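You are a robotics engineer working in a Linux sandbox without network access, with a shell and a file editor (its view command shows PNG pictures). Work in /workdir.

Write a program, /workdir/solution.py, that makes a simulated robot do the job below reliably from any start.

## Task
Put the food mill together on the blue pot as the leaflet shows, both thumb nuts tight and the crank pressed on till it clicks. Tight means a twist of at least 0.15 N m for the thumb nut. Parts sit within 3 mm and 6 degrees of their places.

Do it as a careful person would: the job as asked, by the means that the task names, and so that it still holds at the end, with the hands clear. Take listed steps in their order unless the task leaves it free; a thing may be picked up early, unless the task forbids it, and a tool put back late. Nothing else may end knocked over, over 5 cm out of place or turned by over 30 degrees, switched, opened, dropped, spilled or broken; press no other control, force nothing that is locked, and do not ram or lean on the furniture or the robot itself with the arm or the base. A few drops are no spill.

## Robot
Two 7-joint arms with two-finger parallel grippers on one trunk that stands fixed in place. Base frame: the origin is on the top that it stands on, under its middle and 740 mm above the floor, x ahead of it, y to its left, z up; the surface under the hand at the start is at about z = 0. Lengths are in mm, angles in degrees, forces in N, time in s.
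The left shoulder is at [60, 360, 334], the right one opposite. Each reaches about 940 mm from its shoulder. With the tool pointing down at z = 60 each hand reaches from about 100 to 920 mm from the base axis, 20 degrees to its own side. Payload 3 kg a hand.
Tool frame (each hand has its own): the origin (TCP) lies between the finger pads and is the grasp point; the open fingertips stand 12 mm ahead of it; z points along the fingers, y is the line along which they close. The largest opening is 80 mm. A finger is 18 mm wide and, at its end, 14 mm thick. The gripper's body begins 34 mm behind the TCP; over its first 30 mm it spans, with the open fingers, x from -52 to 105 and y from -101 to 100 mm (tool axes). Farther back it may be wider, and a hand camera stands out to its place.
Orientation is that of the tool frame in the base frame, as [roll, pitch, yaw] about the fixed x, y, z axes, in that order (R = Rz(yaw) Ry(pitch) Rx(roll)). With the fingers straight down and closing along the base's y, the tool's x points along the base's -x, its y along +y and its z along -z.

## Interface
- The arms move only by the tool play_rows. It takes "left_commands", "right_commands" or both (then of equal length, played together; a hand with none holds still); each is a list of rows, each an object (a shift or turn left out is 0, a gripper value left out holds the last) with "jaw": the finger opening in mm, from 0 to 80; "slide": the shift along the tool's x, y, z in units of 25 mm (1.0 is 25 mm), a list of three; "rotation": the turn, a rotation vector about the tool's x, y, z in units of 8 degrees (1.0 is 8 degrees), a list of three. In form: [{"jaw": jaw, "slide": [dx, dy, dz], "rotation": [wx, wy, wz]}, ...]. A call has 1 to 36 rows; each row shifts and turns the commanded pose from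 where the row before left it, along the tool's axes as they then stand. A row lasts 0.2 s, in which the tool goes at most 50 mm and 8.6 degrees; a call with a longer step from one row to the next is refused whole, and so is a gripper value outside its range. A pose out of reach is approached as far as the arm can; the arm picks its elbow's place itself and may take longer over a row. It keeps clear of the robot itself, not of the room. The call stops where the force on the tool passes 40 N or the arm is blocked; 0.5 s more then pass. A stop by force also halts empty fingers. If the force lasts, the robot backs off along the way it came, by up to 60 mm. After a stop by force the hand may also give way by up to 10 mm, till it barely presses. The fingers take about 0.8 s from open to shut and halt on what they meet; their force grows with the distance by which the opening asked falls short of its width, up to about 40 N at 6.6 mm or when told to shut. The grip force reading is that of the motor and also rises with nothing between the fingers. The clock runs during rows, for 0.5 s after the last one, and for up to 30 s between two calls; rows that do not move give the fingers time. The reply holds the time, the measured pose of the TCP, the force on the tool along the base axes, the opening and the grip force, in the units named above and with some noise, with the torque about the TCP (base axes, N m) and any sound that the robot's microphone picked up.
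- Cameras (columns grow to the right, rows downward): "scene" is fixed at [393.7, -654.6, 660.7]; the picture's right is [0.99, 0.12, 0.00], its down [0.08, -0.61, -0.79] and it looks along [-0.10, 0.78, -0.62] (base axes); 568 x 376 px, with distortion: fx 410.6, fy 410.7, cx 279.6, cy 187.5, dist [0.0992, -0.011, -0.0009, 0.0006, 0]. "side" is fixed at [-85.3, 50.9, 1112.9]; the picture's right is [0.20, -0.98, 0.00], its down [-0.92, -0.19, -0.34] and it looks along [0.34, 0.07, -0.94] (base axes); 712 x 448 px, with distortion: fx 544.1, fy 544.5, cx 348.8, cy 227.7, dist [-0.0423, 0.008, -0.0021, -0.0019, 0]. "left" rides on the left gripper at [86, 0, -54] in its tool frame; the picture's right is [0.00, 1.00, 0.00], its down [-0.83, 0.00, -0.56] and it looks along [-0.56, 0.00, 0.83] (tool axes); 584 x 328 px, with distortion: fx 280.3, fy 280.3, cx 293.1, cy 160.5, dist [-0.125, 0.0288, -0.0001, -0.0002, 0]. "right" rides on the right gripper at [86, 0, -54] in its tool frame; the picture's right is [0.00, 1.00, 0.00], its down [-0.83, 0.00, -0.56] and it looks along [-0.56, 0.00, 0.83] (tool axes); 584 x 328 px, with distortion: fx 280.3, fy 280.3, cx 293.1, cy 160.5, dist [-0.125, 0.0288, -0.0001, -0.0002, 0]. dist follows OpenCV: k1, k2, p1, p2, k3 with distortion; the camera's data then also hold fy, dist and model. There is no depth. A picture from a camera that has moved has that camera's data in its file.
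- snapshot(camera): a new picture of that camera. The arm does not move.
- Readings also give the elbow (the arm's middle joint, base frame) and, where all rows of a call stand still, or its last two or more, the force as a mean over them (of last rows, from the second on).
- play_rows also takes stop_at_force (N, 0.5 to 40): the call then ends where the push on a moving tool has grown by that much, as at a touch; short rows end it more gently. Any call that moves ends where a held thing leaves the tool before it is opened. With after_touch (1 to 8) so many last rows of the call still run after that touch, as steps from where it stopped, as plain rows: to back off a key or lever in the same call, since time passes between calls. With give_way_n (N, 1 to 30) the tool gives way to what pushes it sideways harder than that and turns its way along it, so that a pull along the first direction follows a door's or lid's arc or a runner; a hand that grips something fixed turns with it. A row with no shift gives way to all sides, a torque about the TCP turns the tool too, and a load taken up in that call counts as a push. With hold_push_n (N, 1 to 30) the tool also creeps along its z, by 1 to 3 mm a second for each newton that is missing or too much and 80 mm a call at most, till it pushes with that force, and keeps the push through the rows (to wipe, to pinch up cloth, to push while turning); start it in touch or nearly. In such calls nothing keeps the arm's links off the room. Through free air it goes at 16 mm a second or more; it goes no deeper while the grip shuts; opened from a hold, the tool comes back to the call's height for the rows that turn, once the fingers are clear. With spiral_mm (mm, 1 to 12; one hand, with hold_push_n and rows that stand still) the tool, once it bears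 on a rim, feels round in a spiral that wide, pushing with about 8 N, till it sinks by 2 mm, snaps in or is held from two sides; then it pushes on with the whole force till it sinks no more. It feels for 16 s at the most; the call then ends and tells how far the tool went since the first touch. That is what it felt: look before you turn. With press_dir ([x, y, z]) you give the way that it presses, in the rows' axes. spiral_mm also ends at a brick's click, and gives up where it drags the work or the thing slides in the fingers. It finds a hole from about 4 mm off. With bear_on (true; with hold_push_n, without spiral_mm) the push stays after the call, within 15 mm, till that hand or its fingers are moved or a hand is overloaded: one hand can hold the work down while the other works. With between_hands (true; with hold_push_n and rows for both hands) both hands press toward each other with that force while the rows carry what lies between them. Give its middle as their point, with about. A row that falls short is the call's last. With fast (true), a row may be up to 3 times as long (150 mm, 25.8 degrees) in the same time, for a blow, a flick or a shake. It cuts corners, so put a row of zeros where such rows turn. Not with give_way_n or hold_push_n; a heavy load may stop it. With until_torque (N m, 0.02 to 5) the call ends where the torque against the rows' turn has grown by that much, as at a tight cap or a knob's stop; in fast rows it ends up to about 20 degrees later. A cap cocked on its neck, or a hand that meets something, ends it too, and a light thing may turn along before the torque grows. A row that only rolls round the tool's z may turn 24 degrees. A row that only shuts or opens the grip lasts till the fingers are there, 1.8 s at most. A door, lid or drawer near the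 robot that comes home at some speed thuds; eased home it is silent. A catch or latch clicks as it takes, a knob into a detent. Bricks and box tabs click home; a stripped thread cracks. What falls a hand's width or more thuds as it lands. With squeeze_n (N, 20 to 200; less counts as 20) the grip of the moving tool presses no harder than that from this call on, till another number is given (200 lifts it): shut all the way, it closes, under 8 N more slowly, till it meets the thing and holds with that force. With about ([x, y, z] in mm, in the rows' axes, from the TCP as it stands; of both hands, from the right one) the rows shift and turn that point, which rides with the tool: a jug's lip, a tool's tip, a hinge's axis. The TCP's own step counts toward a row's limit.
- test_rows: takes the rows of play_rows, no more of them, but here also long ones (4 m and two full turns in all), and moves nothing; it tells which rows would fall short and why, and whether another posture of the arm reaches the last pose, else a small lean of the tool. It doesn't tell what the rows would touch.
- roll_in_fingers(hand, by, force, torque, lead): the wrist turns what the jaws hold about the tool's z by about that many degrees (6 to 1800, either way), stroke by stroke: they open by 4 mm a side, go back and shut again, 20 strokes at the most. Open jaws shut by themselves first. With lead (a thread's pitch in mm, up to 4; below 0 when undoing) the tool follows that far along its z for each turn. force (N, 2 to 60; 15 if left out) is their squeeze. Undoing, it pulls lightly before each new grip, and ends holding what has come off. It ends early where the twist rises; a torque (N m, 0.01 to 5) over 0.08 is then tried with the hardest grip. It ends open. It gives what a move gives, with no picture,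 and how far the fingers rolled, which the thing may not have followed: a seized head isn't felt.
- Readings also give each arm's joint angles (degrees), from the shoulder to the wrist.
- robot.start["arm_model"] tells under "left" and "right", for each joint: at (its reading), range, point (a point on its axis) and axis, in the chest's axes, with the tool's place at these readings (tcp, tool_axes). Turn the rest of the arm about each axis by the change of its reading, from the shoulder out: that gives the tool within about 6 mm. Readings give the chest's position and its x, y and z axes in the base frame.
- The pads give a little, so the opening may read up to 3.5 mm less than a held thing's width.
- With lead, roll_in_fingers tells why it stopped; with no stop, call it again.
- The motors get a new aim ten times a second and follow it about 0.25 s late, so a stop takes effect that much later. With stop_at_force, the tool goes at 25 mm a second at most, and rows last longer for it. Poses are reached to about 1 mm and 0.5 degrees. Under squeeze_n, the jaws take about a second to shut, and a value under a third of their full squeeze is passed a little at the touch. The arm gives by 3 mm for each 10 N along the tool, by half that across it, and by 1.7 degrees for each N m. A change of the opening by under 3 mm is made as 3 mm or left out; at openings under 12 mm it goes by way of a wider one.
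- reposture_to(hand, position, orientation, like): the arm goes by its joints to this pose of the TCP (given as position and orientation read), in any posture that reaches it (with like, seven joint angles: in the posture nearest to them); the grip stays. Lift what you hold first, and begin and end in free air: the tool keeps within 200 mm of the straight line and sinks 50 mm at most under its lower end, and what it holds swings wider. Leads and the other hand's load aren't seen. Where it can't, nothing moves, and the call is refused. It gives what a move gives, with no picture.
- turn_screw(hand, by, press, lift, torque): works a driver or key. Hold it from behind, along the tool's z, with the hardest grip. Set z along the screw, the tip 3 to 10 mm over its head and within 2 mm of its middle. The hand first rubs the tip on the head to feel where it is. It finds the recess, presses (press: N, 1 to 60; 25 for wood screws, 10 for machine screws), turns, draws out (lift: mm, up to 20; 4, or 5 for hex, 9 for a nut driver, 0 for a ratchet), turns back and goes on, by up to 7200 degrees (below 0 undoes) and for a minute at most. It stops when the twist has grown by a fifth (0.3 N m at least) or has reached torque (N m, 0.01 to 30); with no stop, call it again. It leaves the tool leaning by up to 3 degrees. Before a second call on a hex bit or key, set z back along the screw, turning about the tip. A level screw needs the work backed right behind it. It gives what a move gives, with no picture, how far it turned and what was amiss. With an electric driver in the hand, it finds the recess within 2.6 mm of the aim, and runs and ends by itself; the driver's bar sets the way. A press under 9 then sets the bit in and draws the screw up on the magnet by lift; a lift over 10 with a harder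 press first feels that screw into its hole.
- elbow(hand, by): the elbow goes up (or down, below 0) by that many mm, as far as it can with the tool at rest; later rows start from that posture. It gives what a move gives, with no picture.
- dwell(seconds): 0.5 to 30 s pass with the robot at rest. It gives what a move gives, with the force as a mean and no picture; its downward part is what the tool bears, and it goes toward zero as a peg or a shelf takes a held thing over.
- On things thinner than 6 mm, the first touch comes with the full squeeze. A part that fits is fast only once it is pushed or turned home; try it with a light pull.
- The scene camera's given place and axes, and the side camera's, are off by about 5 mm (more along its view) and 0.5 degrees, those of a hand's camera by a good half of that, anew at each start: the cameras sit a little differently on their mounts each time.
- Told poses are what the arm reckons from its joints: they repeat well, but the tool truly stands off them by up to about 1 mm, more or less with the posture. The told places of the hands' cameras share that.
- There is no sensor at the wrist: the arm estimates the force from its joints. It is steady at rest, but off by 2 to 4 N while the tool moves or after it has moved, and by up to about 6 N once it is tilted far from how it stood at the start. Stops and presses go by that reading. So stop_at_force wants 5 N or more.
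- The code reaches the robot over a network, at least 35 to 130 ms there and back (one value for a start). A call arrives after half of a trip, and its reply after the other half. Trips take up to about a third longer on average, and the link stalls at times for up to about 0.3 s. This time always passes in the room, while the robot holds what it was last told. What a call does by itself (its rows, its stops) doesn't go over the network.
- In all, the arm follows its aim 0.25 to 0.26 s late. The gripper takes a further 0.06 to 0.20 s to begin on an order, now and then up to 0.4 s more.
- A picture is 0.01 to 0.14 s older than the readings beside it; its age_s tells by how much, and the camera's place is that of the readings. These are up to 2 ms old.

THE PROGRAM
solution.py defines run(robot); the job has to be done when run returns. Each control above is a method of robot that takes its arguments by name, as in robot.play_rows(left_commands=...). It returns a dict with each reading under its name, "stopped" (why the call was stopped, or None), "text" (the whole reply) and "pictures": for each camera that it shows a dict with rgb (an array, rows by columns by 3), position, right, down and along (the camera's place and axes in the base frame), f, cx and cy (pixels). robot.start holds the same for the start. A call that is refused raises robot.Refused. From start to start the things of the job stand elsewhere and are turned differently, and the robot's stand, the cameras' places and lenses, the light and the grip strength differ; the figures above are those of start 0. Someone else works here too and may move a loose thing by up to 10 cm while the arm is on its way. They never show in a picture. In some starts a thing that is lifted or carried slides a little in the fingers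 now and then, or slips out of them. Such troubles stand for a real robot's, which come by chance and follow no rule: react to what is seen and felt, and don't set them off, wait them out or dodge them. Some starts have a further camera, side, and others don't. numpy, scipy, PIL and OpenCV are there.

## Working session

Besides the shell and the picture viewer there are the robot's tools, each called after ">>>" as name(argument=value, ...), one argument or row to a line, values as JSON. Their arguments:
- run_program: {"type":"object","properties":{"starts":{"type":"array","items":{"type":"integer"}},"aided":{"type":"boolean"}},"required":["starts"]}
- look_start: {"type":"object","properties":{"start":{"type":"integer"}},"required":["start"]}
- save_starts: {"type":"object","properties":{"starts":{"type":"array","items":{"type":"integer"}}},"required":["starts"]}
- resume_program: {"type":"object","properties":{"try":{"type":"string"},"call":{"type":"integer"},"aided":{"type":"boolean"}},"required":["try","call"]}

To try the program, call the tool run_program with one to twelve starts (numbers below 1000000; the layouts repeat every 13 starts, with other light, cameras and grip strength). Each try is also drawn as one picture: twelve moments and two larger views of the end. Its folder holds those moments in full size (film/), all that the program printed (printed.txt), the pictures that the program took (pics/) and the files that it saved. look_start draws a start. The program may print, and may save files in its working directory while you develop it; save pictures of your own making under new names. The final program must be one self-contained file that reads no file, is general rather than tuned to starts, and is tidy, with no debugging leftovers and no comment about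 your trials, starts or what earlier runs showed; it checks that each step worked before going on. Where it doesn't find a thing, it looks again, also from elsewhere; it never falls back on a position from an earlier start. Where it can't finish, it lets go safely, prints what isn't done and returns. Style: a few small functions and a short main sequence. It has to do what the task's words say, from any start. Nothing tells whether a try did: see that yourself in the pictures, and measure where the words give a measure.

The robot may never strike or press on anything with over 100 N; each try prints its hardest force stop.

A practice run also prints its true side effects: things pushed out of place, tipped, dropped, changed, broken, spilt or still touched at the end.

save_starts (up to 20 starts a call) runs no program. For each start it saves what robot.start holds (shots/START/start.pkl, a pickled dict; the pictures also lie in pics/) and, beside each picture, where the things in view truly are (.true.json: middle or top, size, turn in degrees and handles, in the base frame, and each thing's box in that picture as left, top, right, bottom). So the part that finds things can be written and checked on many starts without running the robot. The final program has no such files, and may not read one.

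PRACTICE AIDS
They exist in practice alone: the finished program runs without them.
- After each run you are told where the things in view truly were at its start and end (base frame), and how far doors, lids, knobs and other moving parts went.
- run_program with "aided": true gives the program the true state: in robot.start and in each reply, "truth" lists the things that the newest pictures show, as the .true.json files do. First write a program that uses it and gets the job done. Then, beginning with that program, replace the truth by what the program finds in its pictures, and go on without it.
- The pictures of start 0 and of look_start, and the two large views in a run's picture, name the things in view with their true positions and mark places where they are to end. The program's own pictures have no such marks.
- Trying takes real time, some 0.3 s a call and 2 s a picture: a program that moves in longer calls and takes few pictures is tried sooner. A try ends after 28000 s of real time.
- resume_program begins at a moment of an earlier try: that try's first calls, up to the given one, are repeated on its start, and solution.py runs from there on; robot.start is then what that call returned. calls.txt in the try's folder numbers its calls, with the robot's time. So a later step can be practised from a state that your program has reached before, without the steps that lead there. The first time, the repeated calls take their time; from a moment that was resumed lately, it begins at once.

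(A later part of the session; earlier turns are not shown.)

```bash
cd /workdir && cat src/a_*.py src/b_*.py src/c_*.py
```

```text
"""Assembles the food mill on the blue pot, as the leaflet shows.

Every part has a small 3-D model. The hand cameras find the parts by fitting
these models to their pictures, a planner picks an arm and a grip that reach both
the part and its place, and each step is checked by touch and by sight.
Lengths are in mm, angles in degrees, poses are 4 x 4 matrices in the base frame.
"""
import contextlib
import itertools
from collections import namedtuple

import cv2
import numpy as np
from scipy import ndimage
from scipy.spatial import cKDTree
from scipy.spatial.transform import Rotation


class Setback(Exception):
    """A move didn't work out; the step can be tried again after a new look."""


# ---------------------------------------------------------------- poses

DOWN = np.diag([-1.0, 1.0, -1.0, 1.0])


def posed(shifts, rotations):
    poses = np.tile(np.eye(4), (*shifts.shape[:-1], 1, 1))
    poses[..., :3, :3] = rotations.as_matrix().reshape(*shifts.shape, 3)
    poses[..., :3, 3] = shifts
    return poses


def frame(x=0.0, y=0.0, z=0.0, yaw=0.0, pitch=0.0, roll=0.0):
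    values = np.stack(np.broadcast_arrays(x, y, z, yaw, pitch, roll), -1)
    return posed(values[..., :3], Rotation.from_euler("ZYX", values.reshape(-1, 6)[:, 3:], True))


def twist(vectors):
    """Poses from shifts and rotation vectors, six numbers each."""
    return posed(vectors[..., :3], Rotation.from_rotvec(vectors.reshape(-1, 6)[:, 3:], True))


def untwist(poses):
    turns = Rotation.from_matrix(poses.reshape(-1, 4, 4)[:, :3, :3]).as_rotvec(True)
    return np.concatenate([poses[..., :3, 3], turns.reshape(*poses.shape[:-2], 3)], -1)


def inverse(pose):
    return np.linalg.inv(pose)


def apply(pose, points):
    return points @ pose[..., :3, :3].swapaxes(-1, -2) + pose[..., None, :3, 3]


def unit(vectors):
    return vectors / (np.linalg.norm(vectors, axis=-1, keepdims=True) + 1e-12)


def raised(poses, height):
    return frame(z=height) @ poses


def backed(tools, distance):
    return tools @ frame(z=np.negative(distance))


def gap(a, b):
    """Distance and angle between poses."""
    step = untwist(inverse(a) @ b)
    return np.linalg.norm(step[..., :3], axis=-1), np.linalg.norm(step[..., 3:], axis=-1)


def ramp(values, low, high):
    return np.clip((values - low) / (high - low), 0, 1)


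def wrap(angle):
    return (angle + 180) % 360 - 180


def bearing(vector):
    return np.degrees(np.arctan2(vector[..., 1], vector[..., 0]))


def tilt(pose):
    return np.degrees(np.arccos(np.clip(pose[..., 2, 2], -1, 1)))


def levelled(pose, rests):
    """The pose as it would be on the nearest of the rests."""
    rest = min(rests, key=lambda rest: np.linalg.norm((rest - pose)[2] * (20, 20, 20, 1)))
    return frame(*pose[:2, 3], 0, bearing(pose[:3, :3] @ rest[0, :3])) @ rest


def line(start, end, step, turn=7.0):
    """Poses from start (left out) to end, at most step mm and turn degrees apart."""
    count = int(max(np.divide(gap(start, end), (step, turn)))) + 1
    return start @ twist(np.linspace(0, untwist(inverse(start) @ end), count + 1)[1:])


# ---------------------------------------------------------------- shapes

def skin(grid):
    """The quads between neighbouring points of a grid."""
    corners = grid[:-1, :-1], grid[1:, :-1], grid[1:, 1:], grid[:-1, 1:]
    return np.stack(corners, 2).reshape(-1, 4, 3)


def lathe(*profile, x=0.0, y=0.0):
    """A round solid from its outline: (radius, height) points, anticlockwise."""
    r, z = np.array(profile + profile[:1], float).T
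    turn = np.linspace(0, 2 * np.pi, 73 if r.max() > 40 else 33)[:, None]
    return skin(np.stack([x + r * np.cos(turn), y + r * np.sin(turn), z + 0 * turn], -1))


def rod(radius, low, high, x=0.0, y=0.0):
    return lathe((0, low), (radius, low), (radius, high), (0, high), x=x, y=y)


def tube(start, end, radius):
    way = np.subtract(end, start)
    lying = frame(*start, bearing(way), np.degrees(np.arccos(unit(way)[2])))
    return apply(lying, rod(radius, 0, np.linalg.norm(way)))


def slab(top, under):
    """A solid from its top face, anticlockwise, and the way to its under face."""
    top = np.array(top, float)
    walls = skin(np.stack([top + under, top], 1)[[0, 1, 2, 3, 0]])
    return np.concatenate([walls, [top, (top + under)[::-1]]])


def box(x0, x1, y0, y1, z0, z1):
    return slab([(x0, y0, z1), (x1, y0, z1), (x1, y1, z1), (x0, y1, z1)], (0, 0, z0 - z1))


def around(count, *solids):
    """The solids, repeated evenly round the z axis."""
    return [apply(frame(yaw=360 * i / count), s) for i in range(count) for s in solids]


def thinned(points, spacing):
    return points[np.unique(points // spacing, axis=0, return_index=True)[1]]


def scatter(solid, spacing):
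    """Points spread over the faces of a solid."""
    points = []
    for a, b, c, d in solid:
        counts = np.linalg.norm([b - a, d - a], axis=1) * 1.5 // spacing + 2
        s, t = np.mgrid[0:1:counts[0] * 1j, 0:1:counts[1] * 1j].reshape(2, -1, 1)
        points.append((a + s * (b - a)) * (1 - t) + (d + s * (c - d)) * t)
    return thinned(np.concatenate(points), spacing)


def sample(clouds):
    """About 90 points, the same number from each cloud."""
    chance = np.random.default_rng(0)
    return np.concatenate([chance.choice(cloud, 90 // len(clouds)) for cloud in clouds])


class Shape:
    """A rigid body: faces, the edges that a camera may see, and points on its surface.

    The first `painted` solids have the colour that gives the body away. It looks the
    same after 1 / `symmetry` of a turn, and rests on the table at the (pitch, roll)
    pairs in `rests`, the upright one first.
    """

    def __init__(self, solids, colour="any", painted=1, symmetry=360, rests=((0, 0),)):
        self.solids, self.colour, self.symmetry = solids, colour, symmetry
        faces = np.concatenate(solids)
        normals = unit(np.cross(faces[:, 2] - faces[:, 0], faces[:, 3] - faces[:, 1]))
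        real = np.linalg.norm(normals, axis=1) > 0.5
        self.faces, self.normals = faces[real], normals[real]
        clouds = [scatter(solid, 4) for solid in solids]
        self.points = np.concatenate(clouds)
        self.samples, self.painted = sample(clouds), sample(clouds[:painted])
        turned = [frame(pitch=pitch, roll=roll) for pitch, roll in rests]
        self.rests = [raised(t, -apply(t, faces)[..., 2].min()) for t in turned]
        self.trace_edges()

    def trace_edges(self):
        """Cut the edges into short pieces, each with the normals of its two faces."""
        starts, ends = self.faces.reshape(-1, 3), np.roll(self.faces, -1, 1).reshape(-1, 3)
        twin = cKDTree(np.c_[starts, ends]).query(np.c_[ends, starts])[1]
        counts = np.ceil(np.linalg.norm(ends - starts, axis=1) / 4 - 1e-6).astype(int)
        counts[twin <= np.arange(len(twin))] = 0
        edge = np.repeat(np.arange(len(counts)), counts)
        self.pieces = (ends - starts)[edge] / counts[edge, None]
        order = np.arange(len(edge)) - (np.cumsum(counts) - counts)[edge]
        self.middles = starts[edge] + self.pieces * (order[:, None] + 0.5)
        self.sides = self.normals[edge // 4], self.normals[twin[edge] // 4]
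        self.sharp = (self.sides[0] * self.sides[1]).sum(1) < 0.75


def finger(gap):
    """The pad, tip and shank of the finger that stands `gap` mm from the hand's middle."""
    shank = [(9.7, 21.7, -30), (9.7, 30.8, -30), (9.7, 14.8, -5.52), (9.7, 8, -5.52)]
    solids = (box(-8.6, 8.6, 0, 9.34, -5.5, 9.7), box(-8.6, 8.6, 9.36, 14.4, -5.5, 9.7),
              slab(shank, (-19.4, 0, 0)))
    return [solid + (0, gap, 0) for solid in solids]


BEAD = [(80.9 + 2.3 * np.cos(a), 87.7 + 2.3 * np.sin(a)) for a in np.radians(range(-54, 235, 36))]
POT = Shape([lathe((0, 0), (77, 0), (80.6, 1.6), (82.2, 5.5), *BEAD, (78.8, 5.7), (0, 5.7)),
             *around(2, tube((-21.6, 109.8, 69), (21.6, 109.8, 69), 3.8),
                     *(tube((26 * s, 77, 66), (21.6 * s, 109.8, 69), 3.8) for s in (1, -1)))],
            "blue", symmetry=2)
BOWL = Shape([*around(2, box(-9.5, 9.5, 95, 132.5, 58, 69)),
              lathe((43, 0), (53, 0), (53, 4), (86, 73), (88.4, 73), (88.4, 75), (84.1, 75),
                    (48.8, 3), (43, 3)),
              *around(2, box(87, 110.3, -11.5, 11.5, 71, 75), rod(2.9, 75, 95, x=98)),
              *around(4, apply(frame(yaw=45), box(68, 94.2, -7.1, 7.1, 30, 34)))],
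             "red", painted=2, symmetry=2)
DISC = Shape([lathe((3.1, 0), (48.4, 0), (48.4, 3), (8.6, 3), (8.6, 19), (4.5, 19), (3.1, 17))],
             "grey")
PADDLE = Shape([lathe((0, 5), (2.5, 5), (2.5, 16), (7, 16), (7, 50.5), (3.75, 50.5),
                      (3.75, 92.5), (2.5, 92.5), (2.5, 104.5), (0, 104.5)),
                *around(3, slab([(10.8, -1.8, 2), (45.6, -6.4, 2), (41.3, 22.4, 20),
                                 (11.2, 4.2, 20)], (0, 1.7, -2)))],
               "grey", 4, symmetry=3, rests=((0, 0), (12, -110)))
SPACER = Shape([lathe((4.15, 0), (8.75, 0), (8.75, 16.5), (5.2, 16.5), (4.15, 15))], "grey",
               rests=((0, 0), (90, 0)))
BAR = Shape([box(-112, 112, -12, 12, 0, 8), rod(4.8, 8, 8.05),
             *around(2, rod(3.9, 8, 8.05, x=98))], symmetry=2)
BAR.rests.append(frame(z=14))
BARRED_BOWL = Shape([*BOWL.solids, *(solid + (0, 0, 75) for solid in BAR.solids)])
BAR_REST = Shape([box(-65, 65, -8, 8, 0, 6), *around(2, box(40, 50, -30, 30, 0, 14))])
NUT = Shape([lathe((3.6, 0), (7.7, 0), (7.7, 5), (12.7, 5), (12.7, 16), (3.6, 16))], "dark",
            rests=((0, 0), (90, 0)))
CRANK = Shape([lathe((0, 5), (7, 5), (11.1, 13), (11.1, 34), (7, 39), (0, 39), x=58.3),
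               lathe((3.85, 0), (8.7, 0), (8.7, 17), (7, 19.3), (0, 19.3), (0, 2)),
               box(7, 68.3, -5.2, 5.2, 0.3, 5)], "red", symmetry=1,
              rests=((0, 0), (-2, 91), (-2, -91), (-19, 180)))
LEAFLET = Shape([slab([(-210, -96, 5), (210, -96, 5), (210, 56, 265), (-210, 56, 265)], (0, 1, -1)),
                 box(-210, 210, -93, 96, 0, 2)], "grey", symmetry=1)
FINGER, OPEN_JAWS = Shape(finger(0)), Shape(around(2, *finger(40)))
STAND = Shape([rod(52, 0, 55), box(-100, 58, -30, 30, 55, 115), rod(20, 115, 700),
               *(solid + (60, y, 0) for y in (-360, 360) for solid in (
                   lathe((0, 0), (78, 0), (64, 140), (64, 400), (0, 400)),
                   box(-155, -10, -96, 96, 0, 20), box(-155, -10, -70, 70, 20, 100)))])


# ---------------------------------------------------------------- vision

FOCAL, CANVAS = 280.0, (720, 420)
LENS = np.array([[FOCAL, 0, CANVAS[0] / 2], [0, FOCAL, CANVAS[1] / 2], [0, 0, 1]])

# How far a thing may be off its expected pose: three shifts and three turns.
ON_TABLE, ON_POT = (3, 3, 1, 0.5, 0.5, 3), (2, 2, 1, 0.4, 0.4, 1.5)
IN_BOWL, ASKEW = (1, 1, 0.2, 0.3, 0.3, 4), (2, 2, 4, 3, 3, 4)
# A held thing may sit firm, or have slid, or have swung round the line between the pads.
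IN_HAND = (0.7, 0.15, 0.7, 0.5, 2, 1), (2, 0.2, 3, 0.7, 5, 4), (10, 0.5, 12, 2.5, 15, 4)


def edge_keys(pixels, directions):
    """Pixels with their edges' directions, as points for a nearest-neighbour search."""
    double = 2 * np.arctan2(directions[..., 1], directions[..., 0])
    return np.concatenate([pixels, 2.5 * np.stack([np.cos(double), np.sin(double)], -1)], -1)


class View:
    """A picture, freed of distortion, with its camera's pose and the edges in it."""

    def __init__(self, picture, pose, in_front=()):
        lens = np.array([[picture["f"], 0, picture["cx"]], [0, picture["fy"], picture["cy"]],
                         [0, 0, 1]])
        maps = cv2.initUndistortRectifyMap(lens, np.array(picture["dist"]), None, LENS, CANVAS,
                                           cv2.CV_32FC1)
        rgb = np.asarray(picture["rgb"], np.float32)
        self.rgb = cv2.remap(rgb, *maps, cv2.INTER_CUBIC, borderMode=cv2.BORDER_REPLICATE)
        inner = np.pad(np.ones(np.subtract(rgb.shape[:2], 4), np.uint8), 2)
        self.valid = cv2.remap(inner, *maps, cv2.INTER_NEAREST)
        self.pose, self.in_front = pose, list(in_front)
        self.edges = cKDTree(self.find_edges())

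    def find_edges(self):
        smooth = cv2.GaussianBlur(np.sqrt(self.rgb.clip(0) + 40) * 200, (0, 0), 0.6)
        slopes = np.stack([cv2.Sobel(smooth, -1, 1, 0), cv2.Sobel(smooth, -1, 0, 1)])
        strength = np.sqrt((slopes ** 2).sum((0, 3)))
        steepest = (slopes ** 2).sum(0).argmax(-1)[None, ..., None]
        across = unit(np.moveaxis(np.take_along_axis(slopes, steepest, 3)[..., 0], 0, -1))
        dx, dy = (across * strength[..., None]).astype(np.int16).transpose(2, 0, 1).copy()
        rows, columns = np.nonzero(cv2.Canny(dx, dy, 550, 900, L2gradient=True) & self.valid)
        pixels, across = np.c_[columns, rows], across[rows, columns]
        step = across / np.abs(across).max(1, keepdims=True)
        low, top, high = (ndimage.map_coordinates(strength, (pixels + k * step).T[::-1], order=1)
                          for k in (-1, 0, 1))
        peak = np.clip((high - low) / np.maximum(4 * top - 2 * low - 2 * high, 1), -0.6, 0.6)
        return edge_keys(pixels + peak[:, None] * step, across[:, ::-1] * (-1, 1))

    def project(self, points):
        local = apply(inverse(self.pose), points)
        return FOCAL * local[..., :2] / np.maximum(local[..., 2:], 1) + LENS[:2, 2]

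    def shows(self, points):
        columns, rows = np.clip(self.project(points), 0, np.subtract(CANVAS, 1)).astype(int).T
        return self.valid[rows, columns] > 0

    def hidden(self, points, bodies):
        """Which of the points lie behind a face of the bodies, given as (shape, pose)."""
        hidden = np.zeros(len(points), bool)
        for shape, pose in bodies:
            eye = apply(inverse(pose), self.pose[None, :3, 3])
            rays, faces = apply(inverse(pose), points) - eye, shape.faces - eye
            depth = (faces[:, 0] * shape.normals).sum(1)
            faces, normals, depth = faces[depth < 0], shape.normals[depth < 0], depth[depth < 0]
            ways, middles = unit(rays), unit(faces.mean(1))
            cones = np.einsum("fkc,fc->fk", unit(faces), middles).min(1)
            ray, face = np.nonzero(ways @ middles.T >= cones)
            walls = np.cross(faces, np.roll(faces, -1, 1))[face]
            within = (np.einsum("rkc,rc->rk", walls, ways[ray]) <= 1e-6).all(1)
            behind = ((rays - ways)[ray] * normals[face]).sum(1) < depth[face]
            hidden[ray[within & behind]] = True
        return hidden

    def outline(self, shape, pose, others):
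        """The edge pieces of a shape that show here, in its own frame, and their weights."""
        sight = shape.middles - apply(inverse(pose), self.pose[None, :3, 3])
        first, second = ((sight * side).sum(1) < 0 for side in shape.sides)
        chosen = np.flatnonzero((first != second) | (first & shape.sharp))
        chosen = chosen[self.shows(apply(pose, shape.middles[chosen]))]
        bodies = [(shape, pose), *others, *self.in_front]
        chosen = chosen[~self.hidden(apply(pose, shape.middles[chosen]), bodies)]
        middles, pieces = shape.middles[chosen], shape.pieces[chosen]
        lengths = np.linalg.norm(self.trace(pose, middles, pieces)[1], axis=1)
        return middles, pieces, lengths * np.where((first != second)[chosen], 1, 0.5)

    def trace(self, poses, middles, pieces):
        pixels = self.project(apply(poses, middles))
        return pixels, self.project(apply(poses, middles + pieces)) - pixels

    def support(self, poses, middles, pieces, weights, slack):
        """For each pose, how much of an outline lies on edges of the picture."""
        keys = edge_keys(*self.trace(poses, middles, pieces))
        misses = self.edges.query(keys, distance_upper_bound=3 * slack)[0]
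        return np.exp(-0.5 * (misses / slack) ** 2) @ weights


def refine(shape, views, others, pivot, start, change, spread):
    """Pull a pose onto the pictures' edges; returns it with the share that agrees."""
    stiffness = np.diag(1 / np.square(spread))
    pose = pivot @ twist(change) @ start
    for i, slack in enumerate([4, 3, 3, 2, 2, 1.5, 1.5, 1, 1, 1, 1, 1]):
        if i % 6 == 0:
            outlines = [view.outline(shape, pose, others) for view in views]
        matrix, pull = stiffness.copy(), -stiffness @ change
        for view, (middles, pieces, weights) in zip(views, outlines):
            pixels, along = view.trace(pose, middles, pieces)
            misses, nearest = view.edges.query(edge_keys(pixels, along))
            across = unit(along[:, ::-1] * (1, -1))
            errors = ((view.edges.data[nearest, :2] - pixels) * across).sum(1)
            depth = apply(inverse(view.pose) @ pose, middles)[:, 2:]
            push = np.c_[FOCAL * across, ((LENS[:2, 2] - pixels) * across).sum(1)] / depth
            push = push @ view.pose[:3, :3].T @ pivot[:3, :3]
            lever = apply(inverse(pivot) @ pose, middles) - change[:3]
            effect = np.c_[push, np.radians(np.cross(lever, push))]
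            trust = 0.3 * weights * np.exp(-0.5 * (misses / slack) ** 2)
            matrix += effect.T * trust @ effect
            pull += effect.T * trust @ errors
        change = change + np.linalg.solve(matrix, pull)
        pose = pivot @ twist(change) @ start
    agreed = sum(v.support(pose, *outline, 1.5) for v, outline in zip(views, outlines))
    doubt = 0.002 * np.sum((change / spread) ** 2)
    return pose, agreed / (sum(outline[2].sum() for outline in outlines) + 20) - doubt


def fit(shape, pose, views, others, spread, pivot=None):
    """The pose near the given one that best matches the pictures, and how well (0 to 1).

    `spread` is the likely error: three shifts and three turns, in the pivot's frame.
    """
    pivot = frame(*pose[:3, 3]) if pivot is None else pivot
    start = inverse(pivot) @ pose
    count = np.clip(15 * np.maximum(spread, 1).prod(), 400, 8000)
    changes = np.random.default_rng(0).normal(size=(int(count), 6)) * spread
    poses = pivot @ twist(changes) @ start
    ratings = np.zeros(len(poses))
    for view in views:
        outline = view.outline(shape, pose, others)
        stride = len(outline[0]) // 120 + 1
        ratings += stride * view.support(poses, *(a[::stride] for a in outline), 3)
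    fits = [refine(shape, views, others, pivot, start, change, spread)
            for change in [np.zeros(6), *changes[np.argsort(-ratings)[:3]]]]
    return max(fits, key=lambda found: found[1])
```

```bash
cd /workdir && cat src/d_*.py src/e_*.py
```

```text
# ---------------------------------------------------------------- searching the table

CELL, LEVEL, CORNER, CELLS = 4.0, 8.0, np.array([-200.0, -1000.0]), (340, 500)


def colours(view):
    """How far each pixel has a colour, judged against the wooden top; "any" is all but wood."""
    tones = np.log(view.rgb.clip(0) + 8)
    wooden = (-np.diff(tones) > (0.08, 0.15)).all(-1) & (view.valid > 0)
    tones -= np.median(tones[wooden], 0) if wooden.mean() > 0.03 else np.log([180, 143, 96])
    light, cold, red = tones.mean(-1), tones[..., 2] - tones[..., 0], tones[..., 0] - tones[..., 1]
    pale, blue, dark = ramp(cold, 0.2, 0.45), ramp(cold, 0.85, 1.2), ramp(-light, 0.3, 0.7)
    return {"any": np.max([pale, ramp(-light, 0.55, 1.0), ramp(abs(red), 0.25, 0.45)], 0),
            "blue": blue, "red": ramp(red, 0.4, 0.7), "dark": dark * pale,
            "grey": pale * (1 - blue) * (1 - dark)}


def uncovered(view, bodies):
    """The pixels that none of the bodies cover."""
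    mask = view.valid.copy()
    for shape, pose in [*bodies, *view.in_front]:
        faces = apply(pose, shape.faces)
        ahead = (apply(inverse(view.pose), faces)[..., 2] > 20).all(1)
        for face in view.project(faces[ahead]).round().astype(np.int32):
            cv2.fillConvexPoly(mask, face, 0)
    return cv2.erode(mask, np.ones((7, 7), np.uint8))


def cells_to_pixels(view, height):
    plane = [[0, CELL, CORNER[0]], [CELL, 0, CORNER[1]], [0, 0, height], [0, 0, 1]]
    return LENS @ inverse(view.pose)[:3] @ plane


def evidence(views, colour, bodies, table, top):
    """For each cell over the table: how much it shows as not wood, and in the colour."""
    sums = np.zeros((int(top / LEVEL + 1.5), *CELLS, 3), np.float32)
    for view in views:
        cues = colours(view)
        backed = cv2.warpPerspective(table.astype(np.uint8), cells_to_pixels(view, 0), CANVAS)
        image = np.dstack([cues["any"], cues[colour], backed]).astype(np.float32)
        image *= (backed * uncovered(view, bodies))[..., None]
        for level, layer in enumerate(sums):
            layer += cv2.warpPerspective(image, cells_to_pixels(view, level * LEVEL), CELLS[::-1],
                                         flags=cv2.INTER_LINEAR | cv2.WARP_INVERSE_MAP)
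    return (sums[..., :2] + (0.1, 0)) / (sums[..., 2:] + 0.3)


def table_top(views):
    """The cells of the wooden top."""
    wood = (evidence(views, "any", [], np.ones(CELLS), 0)[0, ..., 0] < 0.2).astype(np.uint8)
    patches = ndimage.label(cv2.morphologyEx(wood, cv2.MORPH_OPEN, np.ones((7, 7))))[0]
    largest = np.bincount(patches[patches > 0], minlength=2).argmax()
    hull = cv2.convexHull(np.argwhere(patches.T == largest).astype(np.int32))
    return cv2.fillConvexPoly(np.zeros(CELLS, np.uint8), hull, 1) > 0


def probes(shape, rest):
    """Points of a resting shape, points of its colour, and points of bare table round it."""
    ground = np.mgrid[-240:240:4, -240:240:4, 0:1].reshape(3, -1).T
    shadow = cKDTree(apply(rest, shape.points) * (1, 1, 0))
    bare = sample([ground[abs(shadow.query(ground, distance_upper_bound=20)[0] - 12) < 4]])
    groups = apply(rest, shape.samples), apply(rest, shape.painted), bare
    return [group[group[:, 2] < 140] for group in groups]


def cells_of(points):
    cells = ((points[..., :2] - CORNER) / CELL).round().astype(int)
    return tuple(np.moveaxis(np.clip(cells, 0, np.subtract(CELLS, 1)), -1, 0))


def guesses(shape, views, bodies, table):
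    """Places of a shape on the table with their ratings by colour, the likeliest first."""
    groups = [probes(shape, rest) for rest in shape.rests]
    cubes = evidence(views, shape.colour, bodies, table, np.vstack(sum(groups, []))[:, 2].max())
    free = table & (ndimage.maximum_filter(cubes[..., 0].max(0), 7) > 0.4)
    for other, pose in bodies:
        points = apply(pose, other.points)
        free[cells_of(points[points[:, 2] < 30])] = False
    cells, strides = np.argwhere(free), np.array([CELLS[1], 1, np.prod(CELLS)])
    origins, solid, coloured = cells @ strides[:2], cubes[..., 0] ** 2, cubes[..., 1].copy()
    ratings, poses = [], []
    for rest, group in zip(shape.rests, groups):
        for turn in frame(yaw=np.arange(0, 360 // shape.symmetry if tilt(rest) < 1 else 360, 6)):
            steps = [(apply(turn, g) / (CELL, CELL, LEVEL)).round() @ strides for g in group]
            body, painted, bare = (
                cube.take(origins + step.astype(int)[:, None], mode="clip").mean(0)
                for cube, step in zip((solid, coloured, solid), steps))
            best = np.argsort(bare - body - painted / 2)[:200]
            ratings.append((body + painted / 2 - bare)[best] - 0.1 * (tilt(rest) > 1))
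            poses.append(frame(*(CORNER + CELL * cells[best]).T) @ turn @ rest)
    ratings, poses = np.concatenate(ratings), np.concatenate(poses)
    while len(ratings):
        best = poses[ratings.argmax()]
        yield ratings.max(), best
        distances, angles = gap(best, poses)
        near = (distances < 20) & (np.linalg.norm((poses - best)[:, 2, :3], axis=1) < 0.1)
        other = ~near | (angles > 20)
        ratings, poses = (ratings - 0.08 * near)[other], poses[other]


def best_views(shape, pose, views, bodies):
    """The nearest views that show the middle of a shape."""
    middle = apply(pose, shape.points).mean(0, keepdims=True)
    clear = [v for v in views if v.shows(middle) & ~v.hidden(middle, bodies + v.in_front)]
    return sorted(clear, key=lambda view: np.linalg.norm(view.pose[:3, 3] - middle))[:4]


def search(shape, views, bodies, table, last):
    """Where a shape lies, on the table or propped on a known body; None if it isn't seen."""
    found, hints = [], [] if last is None else [(0.7, levelled(last, shape.rests))]
    for rating, pose in [*hints, *itertools.islice(guesses(shape, views, bodies, table), 12)]:
        pose, score = fit(shape, pose, best_views(shape, pose, views, bodies), bodies, ON_TABLE)
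        found.append((rating, score, levelled(pose, shape.rests)))
        if len(found) >= 4 and max(item[1] for item in found) > 0.7:
            break
    if not found:
        return None
    rating, score, pose = max(found, key=lambda item: item[0] / 2 + item[1])
    free, views = pose, best_views(shape, pose, views, bodies)
    for _ in range(3 * (score < 0.62)):
        middle = frame(*apply(free, shape.points).mean(0))
        free, free_score = fit(shape, free, views, bodies, (4, 4, 4, 15, 15, 8), middle)
        if free_score > score + 0.07:
            pose, score = free, free_score - 0.07
    if rating / 2 + score < 0.75 or score < 0.45:
        return None
    alike = pose @ frame(yaw=np.arange(0, 360, 360 / shape.symmetry))
    return alike[0 if last is None else gap(alike, last)[1].argmin()]


# ---------------------------------------------------------------- arms

def balls(x0, x1, y0, y1, z0, z1, radius):
    """Balls (x, y, z, radius) that fill a box, with dents of under 2 mm between them."""
    spans = np.array([(x0, x1), (y0, y1), (z0, z1)]) + (radius, -radius)
    counts = np.ceil(np.diff(spans)[:, 0] / np.sqrt(15 * radius)).astype(int) + 1
    axes = [np.linspace(*span, count) for span, count in zip(spans, counts)]
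    return np.stack(np.meshgrid(*axes, radius), -1).reshape(-1, 4)


FINGER_BALLS = np.vstack([balls(-9, 9, 0, 15, -6, 12, 5), balls(-10, 10, 8, 28, -34, -6, 8)])
HAND_BALLS = np.vstack([
    balls(-20, 20, -103, 103, -48, -34, 7), balls(-22, 22, -104, 104, -98, -38, 22),
    balls(-28, 28, -103, 103, -120, -64, 28), balls(-53, -25, -17, 17, -82, -44, 10),
    balls(76, 110, -14, 14, -82, -48, 10), balls(20, 84, -10, 10, -96, -68, 10),
    balls(-20, 20, -94, 94, -152, -112, 20), balls(-50, 50, -50, 50, -133, -101, 16),
    balls(-52, 52, -52, 52, -260, -100, 52)])


def keep_out(side):
    """Points round an arm's foot and round the other, stowed arm, which it isn't let near."""
    foot = lathe((0, 0), (100, 0), (100, 110), (72, 150), (72, 400), (0, 400))
    bulge = lathe((0, -152), (50, -132), (72, -80), (72, 80), (50, 132), (0, 152))
    other = foot, apply(frame(z=334, yaw=-26 * side, pitch=90), bulge), rod(72, 400, 720)
    solids = [foot + (60, 360 * side, 0), *(solid + (60, -360 * side, 0) for solid in other)]
    return cKDTree(np.vstack([scatter(solid, 10) for solid in solids]))


class Arm:
    """One arm: its readings, its kinematics and its camera."""

    def __init__(self, robot, name):
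        self.robot, self.name, self.side = robot, name, 1 if name == "left" else -1
        self.load, self.held, self.clicked, self.tried = None, None, False, []
        self.read(robot.start)
        model, chest = robot.start["arm_model"][name], robot.start["chest position"]
        self.zero, self.limits = np.array(model["at"]), np.array(model["range"])
        self.pivots, self.axes = np.add(model["point"], chest), unit(np.array(model["axis"]))
        self.tool = frame(*np.add(model["tcp"], chest))
        self.tool[:3, :3] = np.transpose(model["tool_axes"])
        self.foot = self.pivots[0] * (1, 1, 0)
        self.home, self.keep_out = self.station(60, 560, 0), keep_out(self.side)
        self.mount = frame(86, 0, -54, pitch=-34.2) @ frame(yaw=90)

    def read(self, reply):
        roll, pitch, yaw = reply[self.name + "_orientation"]
        self.pose = frame(*reply[self.name + "_position"], yaw, pitch, roll)
        self.joints = np.array(reply[self.name + "_joint angles"])
        self.opening = reply[self.name + "_opening"]
        self.torque = reply[self.name + "_ft_torque"][2]
        self.clicked |= "snap" in str(reply.get("heard"))
        if self.load and (self.opening < 0.8 or "left the tool" in str(reply["stopped"])):
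            dropped, self.load = self.load, None
            dropped.put(None)
            raise Setback(f"the {dropped.name} slipped out of the fingers")

    # -- moving

    def rows(self, poses):
        steps = untwist(inverse(np.array([self.pose, *poses[:-1]])) @ poses)
        return [{"slide": (s[:3] / 25).tolist(), "rotation": (s[3:] / 8).tolist()} for s in steps]

    def play(self, rows, **options):
        """Play the rows; returns why they were stopped, if they were."""
        reply = self.robot.play_rows(**{self.name + "_commands": rows}, **options)
        self.read(reply)
        return reply["stopped"]

    def follow(self, poses, exactly=True):
        for first in range(0, len(poses), 24):
            lead = line(self.pose, poses[first], 45, 8.5)
            stopped = self.play(self.rows([*lead, *poses[first + 1:first + 24]]))
            if stopped:
                raise Setback(f"the {self.name} arm was stopped: {stopped}")
        if exactly:
            self.confirm(poses[-1])

    def confirm(self, goal, allowed=7):
        if np.greater(gap(self.pose, goal), (allowed, 3)).any():
            raise Setback(f"the {self.name} arm fell short")

    def move(self, goal, step=20):
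        self.follow(line(self.pose, goal, step))

    def settle(self, goal):
        """Move, then take out what friction leaves of the error."""
        for _ in range(3):
            self.move(goal, 10)
            if np.hypot(*(goal - self.pose)[:2, 3]) < 0.3:
                break

    def feel(self, goal, step=2, force=6):
        """Move slowly toward the goal; returns whether a touch ended the move."""
        poses = line(self.pose, goal, step)
        for first in range(0, len(poses), 36):
            if self.play(self.rows(poses[first:first + 36]), stop_at_force=force):
                return True
        self.confirm(goal, 3.5)
        return False

    def jaws(self, opening):
        if opening > 0:
            self.load = None
        self.play([{"jaw": min(opening, 80)}] * 2)

    def reposture(self, goal, joints):
        angles = Rotation.from_matrix(goal[:3, :3]).as_euler("xyz", True)
        self.read(self.robot.reposture_to(hand=self.name, position=goal[:3, 3].tolist(),
                                          orientation=angles.tolist(), like=joints.tolist()))
        self.confirm(goal)

    def swing(self, goal):
        """Go by the joints from one overhead pose to that near the goal, with the elbow up."""
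        count = int(abs(self.polar(goal) - self.polar(self.pose))[0] / 70) + 1
        for tool, joints in zip(*self.overhead(self.sweep(self.pose, goal, count))):
            self.reposture(tool, joints)

    def stow(self):
        """Go from overhead to the side, with the shoulder's bulge turned from the work."""
        self.swing(self.home)
        self.reposture(self.home, np.array([-130, 0, 70, 110, 0, 70, 0]))

    @property
    def stowed(self):
        return gap(self.pose, self.home)[0] < 10

    # -- seeing

    def snap(self):
        return self.robot.snapshot(camera=self.name)["pictures"][self.name]

    def look(self):
        fingers = self.pose @ frame(yaw=[0, 180]) @ frame(y=self.opening / 2)
        return View(self.snap(), self.pose @ self.mount, [(FINGER, pose) for pose in fingers])

    def calibrate(self, pictures):
        """Find the camera's true mount from the open fingers, which stay put in its pictures."""
        blend = dict(pictures[0], rgb=np.mean([picture["rgb"] for picture in pictures], 0))
        seen, score = fit(OPEN_JAWS, np.eye(4), [View(blend, self.mount)], [],
                          (2, 2, 3.5, 0.2, 0.2, 0.2), self.mount)
        if score > 0.45:
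            self.mount = inverse(seen) @ self.mount

    # -- kinematics

    def station(self, outward, distance, lean, spin=0):
        """A tool pose high over the table, at a bearing to the arm's own side."""
        values = np.broadcast_arrays(outward * self.side, distance, 380, spin * self.side, lean, 0)
        return self.unpolar(np.stack(values, -1))

    def polar(self, tool):
        """Bearing, distance and height from the arm's foot; the tool's spin, lean and roll."""
        offset = tool[..., :3, 3] - self.foot
        angles = Rotation.from_matrix((tool @ DOWN)[..., :3, :3]).as_euler("ZYX", True)
        spin = wrap(angles[..., 0] - bearing(offset) + 45 * self.side) - 45 * self.side
        return np.stack([bearing(offset), np.hypot(*offset.T[:2]), offset[..., 2], spin,
                         *angles.T[1:]], -1)

    def unpolar(self, values):
        toward, distance, height, spin, lean, roll = np.moveaxis(values, -1, 0)
        return (frame(*self.foot, toward) @ frame(distance, 0, height, spin, lean, roll)) @ DOWN

    def sweep(self, start, end, count=None):
        """Poses that swing round the arm's foot from start (left out) to end."""
        a, b = self.polar(start), self.polar(end)
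        if count is None:
            span = abs(b - a)
            way = np.linalg.norm([np.radians(span[0]) * max(a[1], b[1]), *span[1:3]])
            count = int(max(way / 35, np.linalg.norm([span[0] + span[3], *span[4:]]) / 7)) + 1
        return self.unpolar(np.linspace(a, b, count + 1)[1:])

    def overhead(self, tools):
        """Poses above everything on the table, near the tool poses, and their joint angles."""
        outward, spin = (self.polar(tools) * self.side).T[[0, 3]]
        outward, spin = np.clip(outward, -65, 70), np.clip(spin, -195, 105)
        joints = np.stack(np.broadcast_arrays(-outward, -19, 0, 132, 0, 67, spin), -1)
        return self.station(outward, 450, 0, spin), joints

    def climb(self):
        """Legs that lead overhead when nothing is known about the way."""
        back = raised(self.pose, 40) if self.load else backed(self.pose, 40)
        high = raised(back, np.clip(380 - back[2, 3], 0, 200))
        above = self.overhead(high)[0]
        return line(self.pose, back, 10), line(back, high, 30), self.sweep(high, above)

    def chain(self, joints):
        """The tool's pose, and the joints' points and axes, for rows of joint angles."""
        link, pivots, axes = np.eye(4), [], []
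        for pivot, axis, angle in zip(self.pivots, self.axes, (joints - self.zero).T):
            turn = twist(angle[:, None] * np.r_[0, 0, 0, axis])
            turn[:, :3, 3] = pivot - turn[:, :3, :3] @ pivot
            link = link @ turn
            pivots.append(link[:, :3] @ np.r_[pivot, 1])
            axes.append(link[:, :3, :3] @ axis)
        return link @ self.tool, np.stack(pivots, 1), np.stack(axes, 1)

    def solve(self, joints, goals):
        """The joint angles that the arm comes to on small steps to the goals, one for each row."""
        for _ in range(2):
            tools, pivots, axes = self.chain(joints)
            error = np.c_[(goals - tools)[:, :3, 3] / 300,
                          np.radians(untwist(goals @ inverse(tools))[:, 3:])]
            effect = np.dstack([np.cross(axes, tools[:, None, :3, 3] - pivots) / 300, axes])
            damped = effect.swapaxes(1, 2) @ effect + 1e-3 * np.eye(6)
            step = (effect @ np.linalg.solve(damped, error[..., None]))[..., 0]
            joints = joints + np.degrees(step).clip(-25, 25)
        return joints

    def hand_balls(self, opening):
        finger = FINGER_BALLS + (0, opening / 2, 0, 0)
        return np.vstack([HAND_BALLS, finger, finger * (1, -1, 1, 1)])

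    def posture(self, joints, goals, margin=1):
        """For each row of joint angles: its strain (infinite if the goal is missed), and
        the centres of balls that stand for the forearm and wrist."""
        tools, pivots, axes = self.chain(joints)
        spare = np.minimum(joints - self.limits[:, 0], self.limits[:, 1] - joints)
        spare[:, 3] = np.minimum(spare[:, 3], joints[:, 3] - 35)
        good = (gap(tools, goals)[0] < 3) & (spare.min(1) > 3 * margin - 1)
        forearm = np.linspace(pivots[:, 3], pivots[:, 4], 6, axis=1)
        post, other = (np.linalg.norm(forearm[..., :2] - upright, axis=2).min(1)
                       for upright in ((0, 0), self.foot[:2] * (1, -1)))
        wrist = pivots[:, 4:5] + axes[:, 5:6] * np.array([[-75], [75]])
        outward = unit((pivots[:, 4] - self.foot) * (1, 1, 0))
        splay = np.cross(outward, pivots[:, 3] - self.foot)[:, 2]
        strain = ((ramp(spare, 30, 0) ** 2).sum(1) + ramp(abs(splay), 120, 220) ** 2
                  + (ramp(post, 190, 110) + ramp(other, 280, 200)) / 2
                  + ramp(abs(joints[:, 4]), 50, 100) * ramp(joints[:, 5], 30, 10))
        return np.where(good, strain, np.inf), np.hstack([forearm, wrist])
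```

```bash
cd /workdir && cat src/f_*.py src/g_*.py
```

```text
# ---------------------------------------------------------------- the scene

# A seat lies at `point` of its base, at any of `turns` even turns. The part meets its
# `mate` `mouth` mm above the seat and is let go `drop` mm above it.
Seat = namedtuple("Seat", "base mate point turns mouth drop")
ANY_SIDE, TWO_SIDES = frame(yaw=np.arange(0, 360, 10)), frame(yaw=[0, 180])
SURVEY = [(40, 380, 42), (5, 380, 42), (-30, 380, 42), (-65, 380, 42),
          (-50, 570, 12), (-20, 570, 12), (10, 570, 12), (40, 570, 12)]


class Thing:
    """Lies on the table, sits on another thing or rides in a hand (its carrier).

    The jaws hold it, `width` apart, along the y axis of one of the frames in `grips`.
    """

    def __init__(self, name, shape, width=None, grips=(), seat=None):
        self.name, self.shape, self.width, self.grips, self.seat = name, shape, width, grips, seat
        self.put(None)

    @property
    def pose(self):
        if self.carrier is None:
            return self.local
        return None if self.carrier.pose is None else self.carrier.pose @ self.local

    @property
    def seated(self):
        return isinstance(self.carrier, Thing)

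    @property
    def height(self):
        """Of its seat, over the table."""
        return self.seat.point[2] + self.seat.base.height if self.seat else 0

    def put(self, pose, carrier=None):
        self.carrier = carrier
        self.local = pose if carrier is None else inverse(carrier.pose) @ pose

    def places(self):
        """The poses that it may take on its seat."""
        base, turns = self.seat.base.pose, np.arange(0, 360, 360 / self.seat.turns)
        middle = apply(base, np.array([self.seat.point]))[0]
        return frame(*middle, bearing(base[:3, 0]) + turns)


class Scene:
    """The two arms and what is known about the things on the table."""

    def __init__(self, robot):
        self.arms = [Arm(robot, "left"), Arm(robot, "right")]
        self.chance, self.surveys, self.table = np.random.default_rng(0), 0, None
        self.leaflet, self.pot = Thing("leaflet", LEAFLET), Thing("pot", POT)
        self.bar_rest = Thing("bar rest", BAR_REST)
        walls = frame(yaw=[35, 55, 125, 145, 215, 235, 305, 325]) @ frame(0, 80.7, 65, roll=-26)
        bowl = Thing("bowl", BOWL, 3, [np.concatenate(walls[:, None] @ TWO_SIDES)],
                     Seat(self.pot, None, (0, 0, 60), 2, 35, 0))
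        disc = Thing("sieve disc", DISC, 17, [frame(z=23) @ ANY_SIDE],
                     Seat(bowl, None, (0, 0, 3), 12, 19, 19))
        paddle = Thing("paddle", PADDLE, 8, [frame(z=82) @ ANY_SIDE],
                       Seat(bowl, disc, (0, 0, 7), 6, 10, 0))
        spacer = Thing("spacer", SPACER, 17, [frame(z=13) @ ANY_SIDE],
                       Seat(bowl, paddle, (0, 0, 58), 12, 54, 13))
        bar = Thing("cross bar", BAR, 24, [frame(z=12) @ TWO_SIDES],
                    Seat(bowl, paddle, (0, 0, 75), 2, 37, 0))
        nuts = [Thing("thumb nut", NUT, 25, [frame(z=z) @ ANY_SIDE for z in (14, 19)],
                      Seat(bowl, None, (x, 0, 89), 12, 6, 0)) for x in (98, -98)]
        crank = Thing("crank", CRANK, 19, [frame(z=18) @ ANY_SIDE, frame(58.3, 0, 27) @ ANY_SIDE],
                      Seat(bowl, paddle, (0, 0, 101), 2, 11, 0))
        self.bowl, self.disc, self.paddle, self.spacer = bowl, disc, paddle, spacer
        self.bar, self.nuts, self.crank = bar, nuts, crank
        self.things = [self.leaflet, self.pot, bowl, disc, bar, crank, paddle, *nuts, spacer]

    def bodies(self, *without):
        things = [thing for thing in [*self.things, self.bar_rest] if thing not in without]
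        return [(STAND, np.eye(4))] + [(t.shape, t.pose) for t in things if t.pose is not None]

    def points(self, without):
        return np.vstack([apply(pose, shape.points) for shape, pose in self.bodies(without)])

    def obstacles(self, without=None):
        return cKDTree(self.points(without))

    def look_around(self):
        """Pictures of the table from both hands, from new viewpoints each time."""
        views = []
        for arm in self.arms:
            shots = []
            arm.jaws(80)
            arm.swing(arm.home)
            for station in SURVEY:
                aside = self.chance.uniform(-1, 1, 3) * (12, 20, 8) * (self.surveys > 0)
                arm.follow(arm.sweep(arm.pose, arm.station(*station + aside)))
                shots.append((arm.snap(), arm.pose))
            arm.follow(arm.sweep(arm.pose, arm.overhead(arm.home)[0]))
            arm.stow()
            if not self.surveys:
                arm.calibrate([picture for picture, _ in shots])
            views += [View(shot, tool @ arm.mount, [(OPEN_JAWS, tool)]) for shot, tool in shots]
        self.surveys += 1
        return views

    def look_of(self, thing):
        if thing is self.bowl.carrier:
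            bowl = [apply(self.bowl.local, solid) for solid in BOWL.solids]
            return Shape([*POT.solids, *bowl], "blue", symmetry=2)
        return thing.shape

    def survey(self):
        """Find all loose things anew, looking up to three times."""
        views, loose = [], {thing: thing.pose for thing in self.things if not thing.seated}
        for _ in range(3):
            views += self.look_around()
            self.table = table_top(views)
            for thing in loose:
                thing.put(None)
            for thing, last in sorted(loose.items(), key=lambda item: item[1] is None):
                thing.put(search(self.look_of(thing), views, self.bodies(), self.table, last))
            if all(thing.pose is not None for thing in loose):
                break
        if self.bowl.seated and self.pot.pose is not None:
            self.track_bowl_and_pot(best_views(POT, self.pot.pose, views, []), 8)
        if self.bar.pose is not None and tilt(self.bar.pose) < 1 and 7 < self.bar.pose[2, 3] < 21:
            self.bar_rest.put(raised(self.bar.pose, -14))

    def track(self, thing, views, spread, needed=True):
        """Update a thing's pose from pictures that may show it where it was."""
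        rests = [frame(z=thing.height)] if thing.seated else thing.shape.rests
        shape, start, others = thing.shape, levelled(thing.pose, rests), self.bodies(thing)
        if np.greater(gap(start, thing.pose), 5).any():
            start, spread = thing.pose, ASKEW
        if thing is self.bar.carrier:
            shape, others = BARRED_BOWL, self.bodies(thing, self.bar)
        views = [view for view in views if view.outline(shape, start, others)[2].sum() > 70]
        pose, score = fit(shape, start, views, others, spread)
        if score > 0.4:
            thing.put(pose, thing.carrier)
        elif views and needed:
            raise Setback(f"the {thing.name} isn't where it was")

    def track_bowl_and_pot(self, views, turn):
        """Update both poses, the pot's by about so many degrees at most."""
        self.track(self.bowl, views, ON_TABLE, False)
        seen = self.bowl.pose
        self.track(self.pot, views, (*ON_TABLE[:5], turn), False)
        self.bowl.put(seen, self.pot)

    def track_load(self, arm, view):
        """Update the pose of the thing in the fingers; returns whether it was made out."""
        part, start = arm.load, arm.pose @ arm.held
        fits = [fit(part.shape, start, [view], self.bodies(part), spread, arm.pose)
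                for spread in IN_HAND]
        best = np.argmax([score - 0.05 * i for i, (_, score) in enumerate(fits)])
        pose, score = fits[best]
        if score > 0.36:
            part.put(pose, arm)
            arm.held = part.local if best else arm.held
        return score > 0.36


# ---------------------------------------------------------------- planning

Plan = namedtuple("Plan", "cost arm grip goal")
HOVER, STEEPEST = 195, 64


def crowding(obstacles, centres, radii, margin, ample=40):
    """How near groups of balls come to the obstacles; infinite within the margin of any."""
    room = obstacles.query(centres, distance_upper_bound=np.max(radii) + ample)[0] - radii
    hit = (room < margin) | (centres[..., 2] - radii < min(margin, 2))
    return np.where(hit.any(-1), np.inf, np.sqrt((ramp(room, ample, 0) ** 3).sum(-1)))


def effort(arm, tools, joints, body, obstacles, margin):
    """How awkward each tool pose is, with `body` as the balls that ride with the tool."""
    strain, links = arm.posture(joints, tools, margin)
    cost, fine = 8 * strain + 6 * abs(tools[:, 2, 0]) - 2 * tools[:, 2, 0], np.isfinite(strain)
    hand = apply(tools[fine], body[:, :3])
    for points, ample, weight in (obstacles, 40, 1), (arm.keep_out, 24, 20):
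        cost[fine] += weight * (crowding(points, links[fine], 56, 5, ample)
                                + crowding(points, hand, body[:, 3], margin, ample))
    return cost


def ease(arm, stages, opening, obstacles):
    """The cost of coming from overhead through stages of tool poses, a column for each choice."""
    starts, joints = arm.overhead(stages[0])
    for tools in arm.sweep(starts, stages[0], 8):
        joints = arm.solve(joints, tools)
    costs, body = np.zeros(len(joints)), arm.hand_balls(opening)
    for tools in stages:
        joints, fine = arm.solve(arm.solve(joints, tools), tools), np.isfinite(costs)
        if fine.any():
            costs[fine] += effort(arm, tools[fine], joints[fine], body, obstacles, 2)
    for tried in arm.tried:
        distances, angles = gap(tried, stages[0])
        costs += 10 * len(stages) * ramp(distances / 80 + angles / 70, 1, 0)
    return costs / len(stages)


def exits(tool):
    """Poses clear of the work, straight up or back from a tool pose, and their costs."""
    return ([(raised(tool, way), way / 30) for way in (0, 50, 110, 180, 270)
             if way == 0 or tool[2, 3] + way < 500]
            + [(backed(tool, way), way / 30 + 8) for way in (80, 160) if tool[2, 3] < 250])


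def route(arm, end, obstacles, most_strain=10):
    """Three legs (up, across, down) that bring the tool and its load to a pose."""
    body, options = arm.hand_balls(arm.opening), []
    if arm.load:
        points = apply(arm.load.local, thinned(arm.load.shape.points, 10))
        body = np.vstack([body, np.c_[points, np.full(len(points), 4)]])
    for (a, up), (b, down) in itertools.product(exits(arm.pose), exits(end)):
        across = arm.sweep(a, b)
        cost = up + down + crowding(obstacles, apply(across, body[:, :3]), body[:, 3], 8).sum()
        legs = [line(arm.pose, a, 30)] * (up > 0) + [across] + [line(b, end, 30)] * (down > 0)
        options += [(cost, legs)] * int(np.isfinite(cost))
    for _, legs in sorted(options, key=lambda option: option[0]):
        tools, joints = np.concatenate(legs), [arm.joints[None]]
        for tool in tools:
            joints.append(arm.solve(joints[-1], tool[None]))
        joints = np.vstack(joints[1:])
        cost = effort(arm, tools, joints, body, obstacles, 1).sum()
        if np.isfinite(cost) and arm.posture(joints, tools)[0].max() < most_strain:
            return legs
    return None


def grip_poses(part, pose):
    """All ways to hold a part that lies so, as tool poses in its frame, and their costs."""
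    tools, costs = [], []
    for frames in part.grips:
        poses = pose @ frames @ frame(pitch=np.arange(-180, 180, 7.5)[:, None]) @ DOWN
        poses = poses[(abs(poses[..., 2, 1] - frames[:, 2, 1]) < 0.2) & (poses[..., 2, 2] < -0.45)]
        lowest = poses[:, 2, 3] - abs(poses[:, 2, :3]) @ (9, part.width / 2 + 26, 12)
        short = np.maximum(2.5 - lowest, 0) / -poses[:, 2, 2]
        tools.append(inverse(pose) @ backed(poses, short)[short < 10])
        costs.append(short[short < 10] / 3 + len(costs))
    return np.concatenate(tools), np.concatenate(costs)


def grips_for(scene, arm, part):
    """The grips by which an arm can take a part, and their costs."""
    if isinstance(part.carrier, Arm):
        return inverse(part.local)[None], np.array([0 if part.carrier is arm else np.inf])
    grips, costs = grip_poses(part, part.pose)
    stages = backed(part.pose @ grips, [[90], [50], [20], [0]])
    costs += ease(arm, stages, part.width + 24, scene.obstacles())
    fine = np.isfinite(costs)
    hand = apply(stages[:, fine], HAND_BALLS[:, :3])
    costs[fine] += 10 * crowding(scene.obstacles(part), hand, HAND_BALLS[:, 3], 2, 14).max(0)
    return grips, costs


def plan(scene, part, goals, goal_costs, heights, steepest):
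    """The best arm, grip and goal to take a part and lower it through heights over the goal.

    The plan's cost is what it takes beyond the easiest grip on the part.
    """
    best, obstacles = Plan(np.inf, None, None, None), scene.obstacles(part)
    choices = [grips_for(scene, arm, part) for arm in scene.arms]
    easiest = min(costs.min(initial=99) for _, costs in choices)
    for arm, (grips, costs) in zip(scene.arms, choices):
        tools, costs = goals @ grips[:, None], costs[:, None] + goal_costs - easiest
        costs[tilt(tools @ DOWN) > steepest] = np.inf
        order = np.argsort(costs, axis=None)[:min(np.isfinite(costs).sum(), 4500)]
        for first in range(0, len(order), 300):
            grip, goal = np.unravel_index(order[first:first + 300], costs.shape)
            if costs[grip[0], goal[0]] + 1 >= best.cost:
                break
            stages = raised(tools[grip, goal], np.array(heights)[:, None])
            spin = (arm.polar(stages[0]) - arm.polar(part.pose @ grips[grip]))[:, 3]
            sums = ease(arm, stages, part.width + 16, obstacles)
            sums += costs[grip, goal] + abs(spin) / 150
            if sums.min() < best.cost:
                best = Plan(sums.min(), arm, grips[grip[sums.argmin()]], goal[sums.argmin()])
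    return best


def free_spots(scene, part):
    """Clear places on the table that suit both arms, and their costs."""
    radius = np.linalg.norm(part.shape.points, axis=1).max()
    inner = ndimage.distance_transform_edt(scene.table) * CELL > radius + 40
    spots = CORNER + CELL * 15 * np.argwhere(inner[::15, ::15])
    room = cKDTree(scene.points(part)[:, :2]).query(spots)[0] - radius
    costs = 6 * ramp(room, 130, 30) + 6 * ramp(np.linalg.norm(spots, axis=1), 350, 150)
    costs += np.linalg.norm(spots - part.pose[:2, 3], axis=1) / 200
    for arm in scene.arms:
        costs += 10 * ramp(abs(np.linalg.norm(spots - arm.foot[:2], axis=1) - 540), 80, 280) ** 2
    best = [i for i in np.argsort(costs) if room[i] > 30][:20]
    return frame(*spots[best].T), costs[best]


def righting_costs(scene, part, poses):
    """For each pose of a lying part, the cost of taking it up so that it can be stood upright."""
    grips = grip_poses(part, poses[0])[0]
    grips = grips[(tilt(grips @ DOWN) < STEEPEST) & (grips[:, 2, 0] > 0)]
    if not len(grips):
        return np.full(len(poses), np.inf)
    stages = backed((poses[:, None] @ grips).reshape(-1, 4, 4), [[90], [0]])
    costs = [ease(arm, stages, part.width + 24, scene.obstacles(part)) for arm in scene.arms]
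    return np.reshape(costs, (2, len(poses), -1)).min((0, 2))


def plan_shift(scene, part):
    """A plan to set a part down on a free spot, upright if that can be done, and that pose."""
    spots, spot_costs = free_spots(scene, part)
    turns, lifts = frame(yaw=np.arange(0, 360, 45)), np.array([[0], [3], [8], [14]])
    for rest in part.shape.rests:
        poses = (spots[:, None] @ turns @ rest).reshape(-1, 4, 4)
        costs = np.repeat(spot_costs, len(turns)) + lifts / 2
        if tilt(rest) > 1:
            costs += np.minimum(righting_costs(scene, part, poses), 40)
        goals = raised(poses, lifts).reshape(-1, 4, 4)
        found = plan(scene, part, goals, costs.ravel(), (50, 0), STEEPEST)
        if found.arm:
            return found, goals[found.goal]
    raise Setback(f"no arm can move the {part.name}")


def plan_seating(scene, part):
    seat, places = part.seat, part.places()
    heights = np.linspace(HOVER - places[0, 2, 3], seat.drop, 4)
    return plan(scene, part, places, np.zeros(len(places)), heights, 47)


def plan_stroke(scene, point, opening, longest):
    """The best arm and run of tool poses that point down at a place and turn clockwise."""
    runs = []
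    for arm, lean in itertools.product(scene.arms, (0, 15, -15, 30, -30)):
        spins = bearing(point - arm.foot) - 45 * arm.side + np.arange(172, -180, -8)
        tools = raised(frame(*point, spins, lean) @ DOWN, abs(lean) / 10)
        gains = 20 - ease(arm, raised(tools, [[50], [0]]), opening, scene.obstacles())
        runs += [(gains[first:last].sum(), arm, tools[first:last])
                 for first, last in itertools.combinations(range(len(tools) + 1), 2)
                 if last - first <= longest]
    gain, arm, tools = max(runs, key=lambda run: run[0])
    if gain < 0:
        raise Setback("no arm can work there")
    return arm, tools
```

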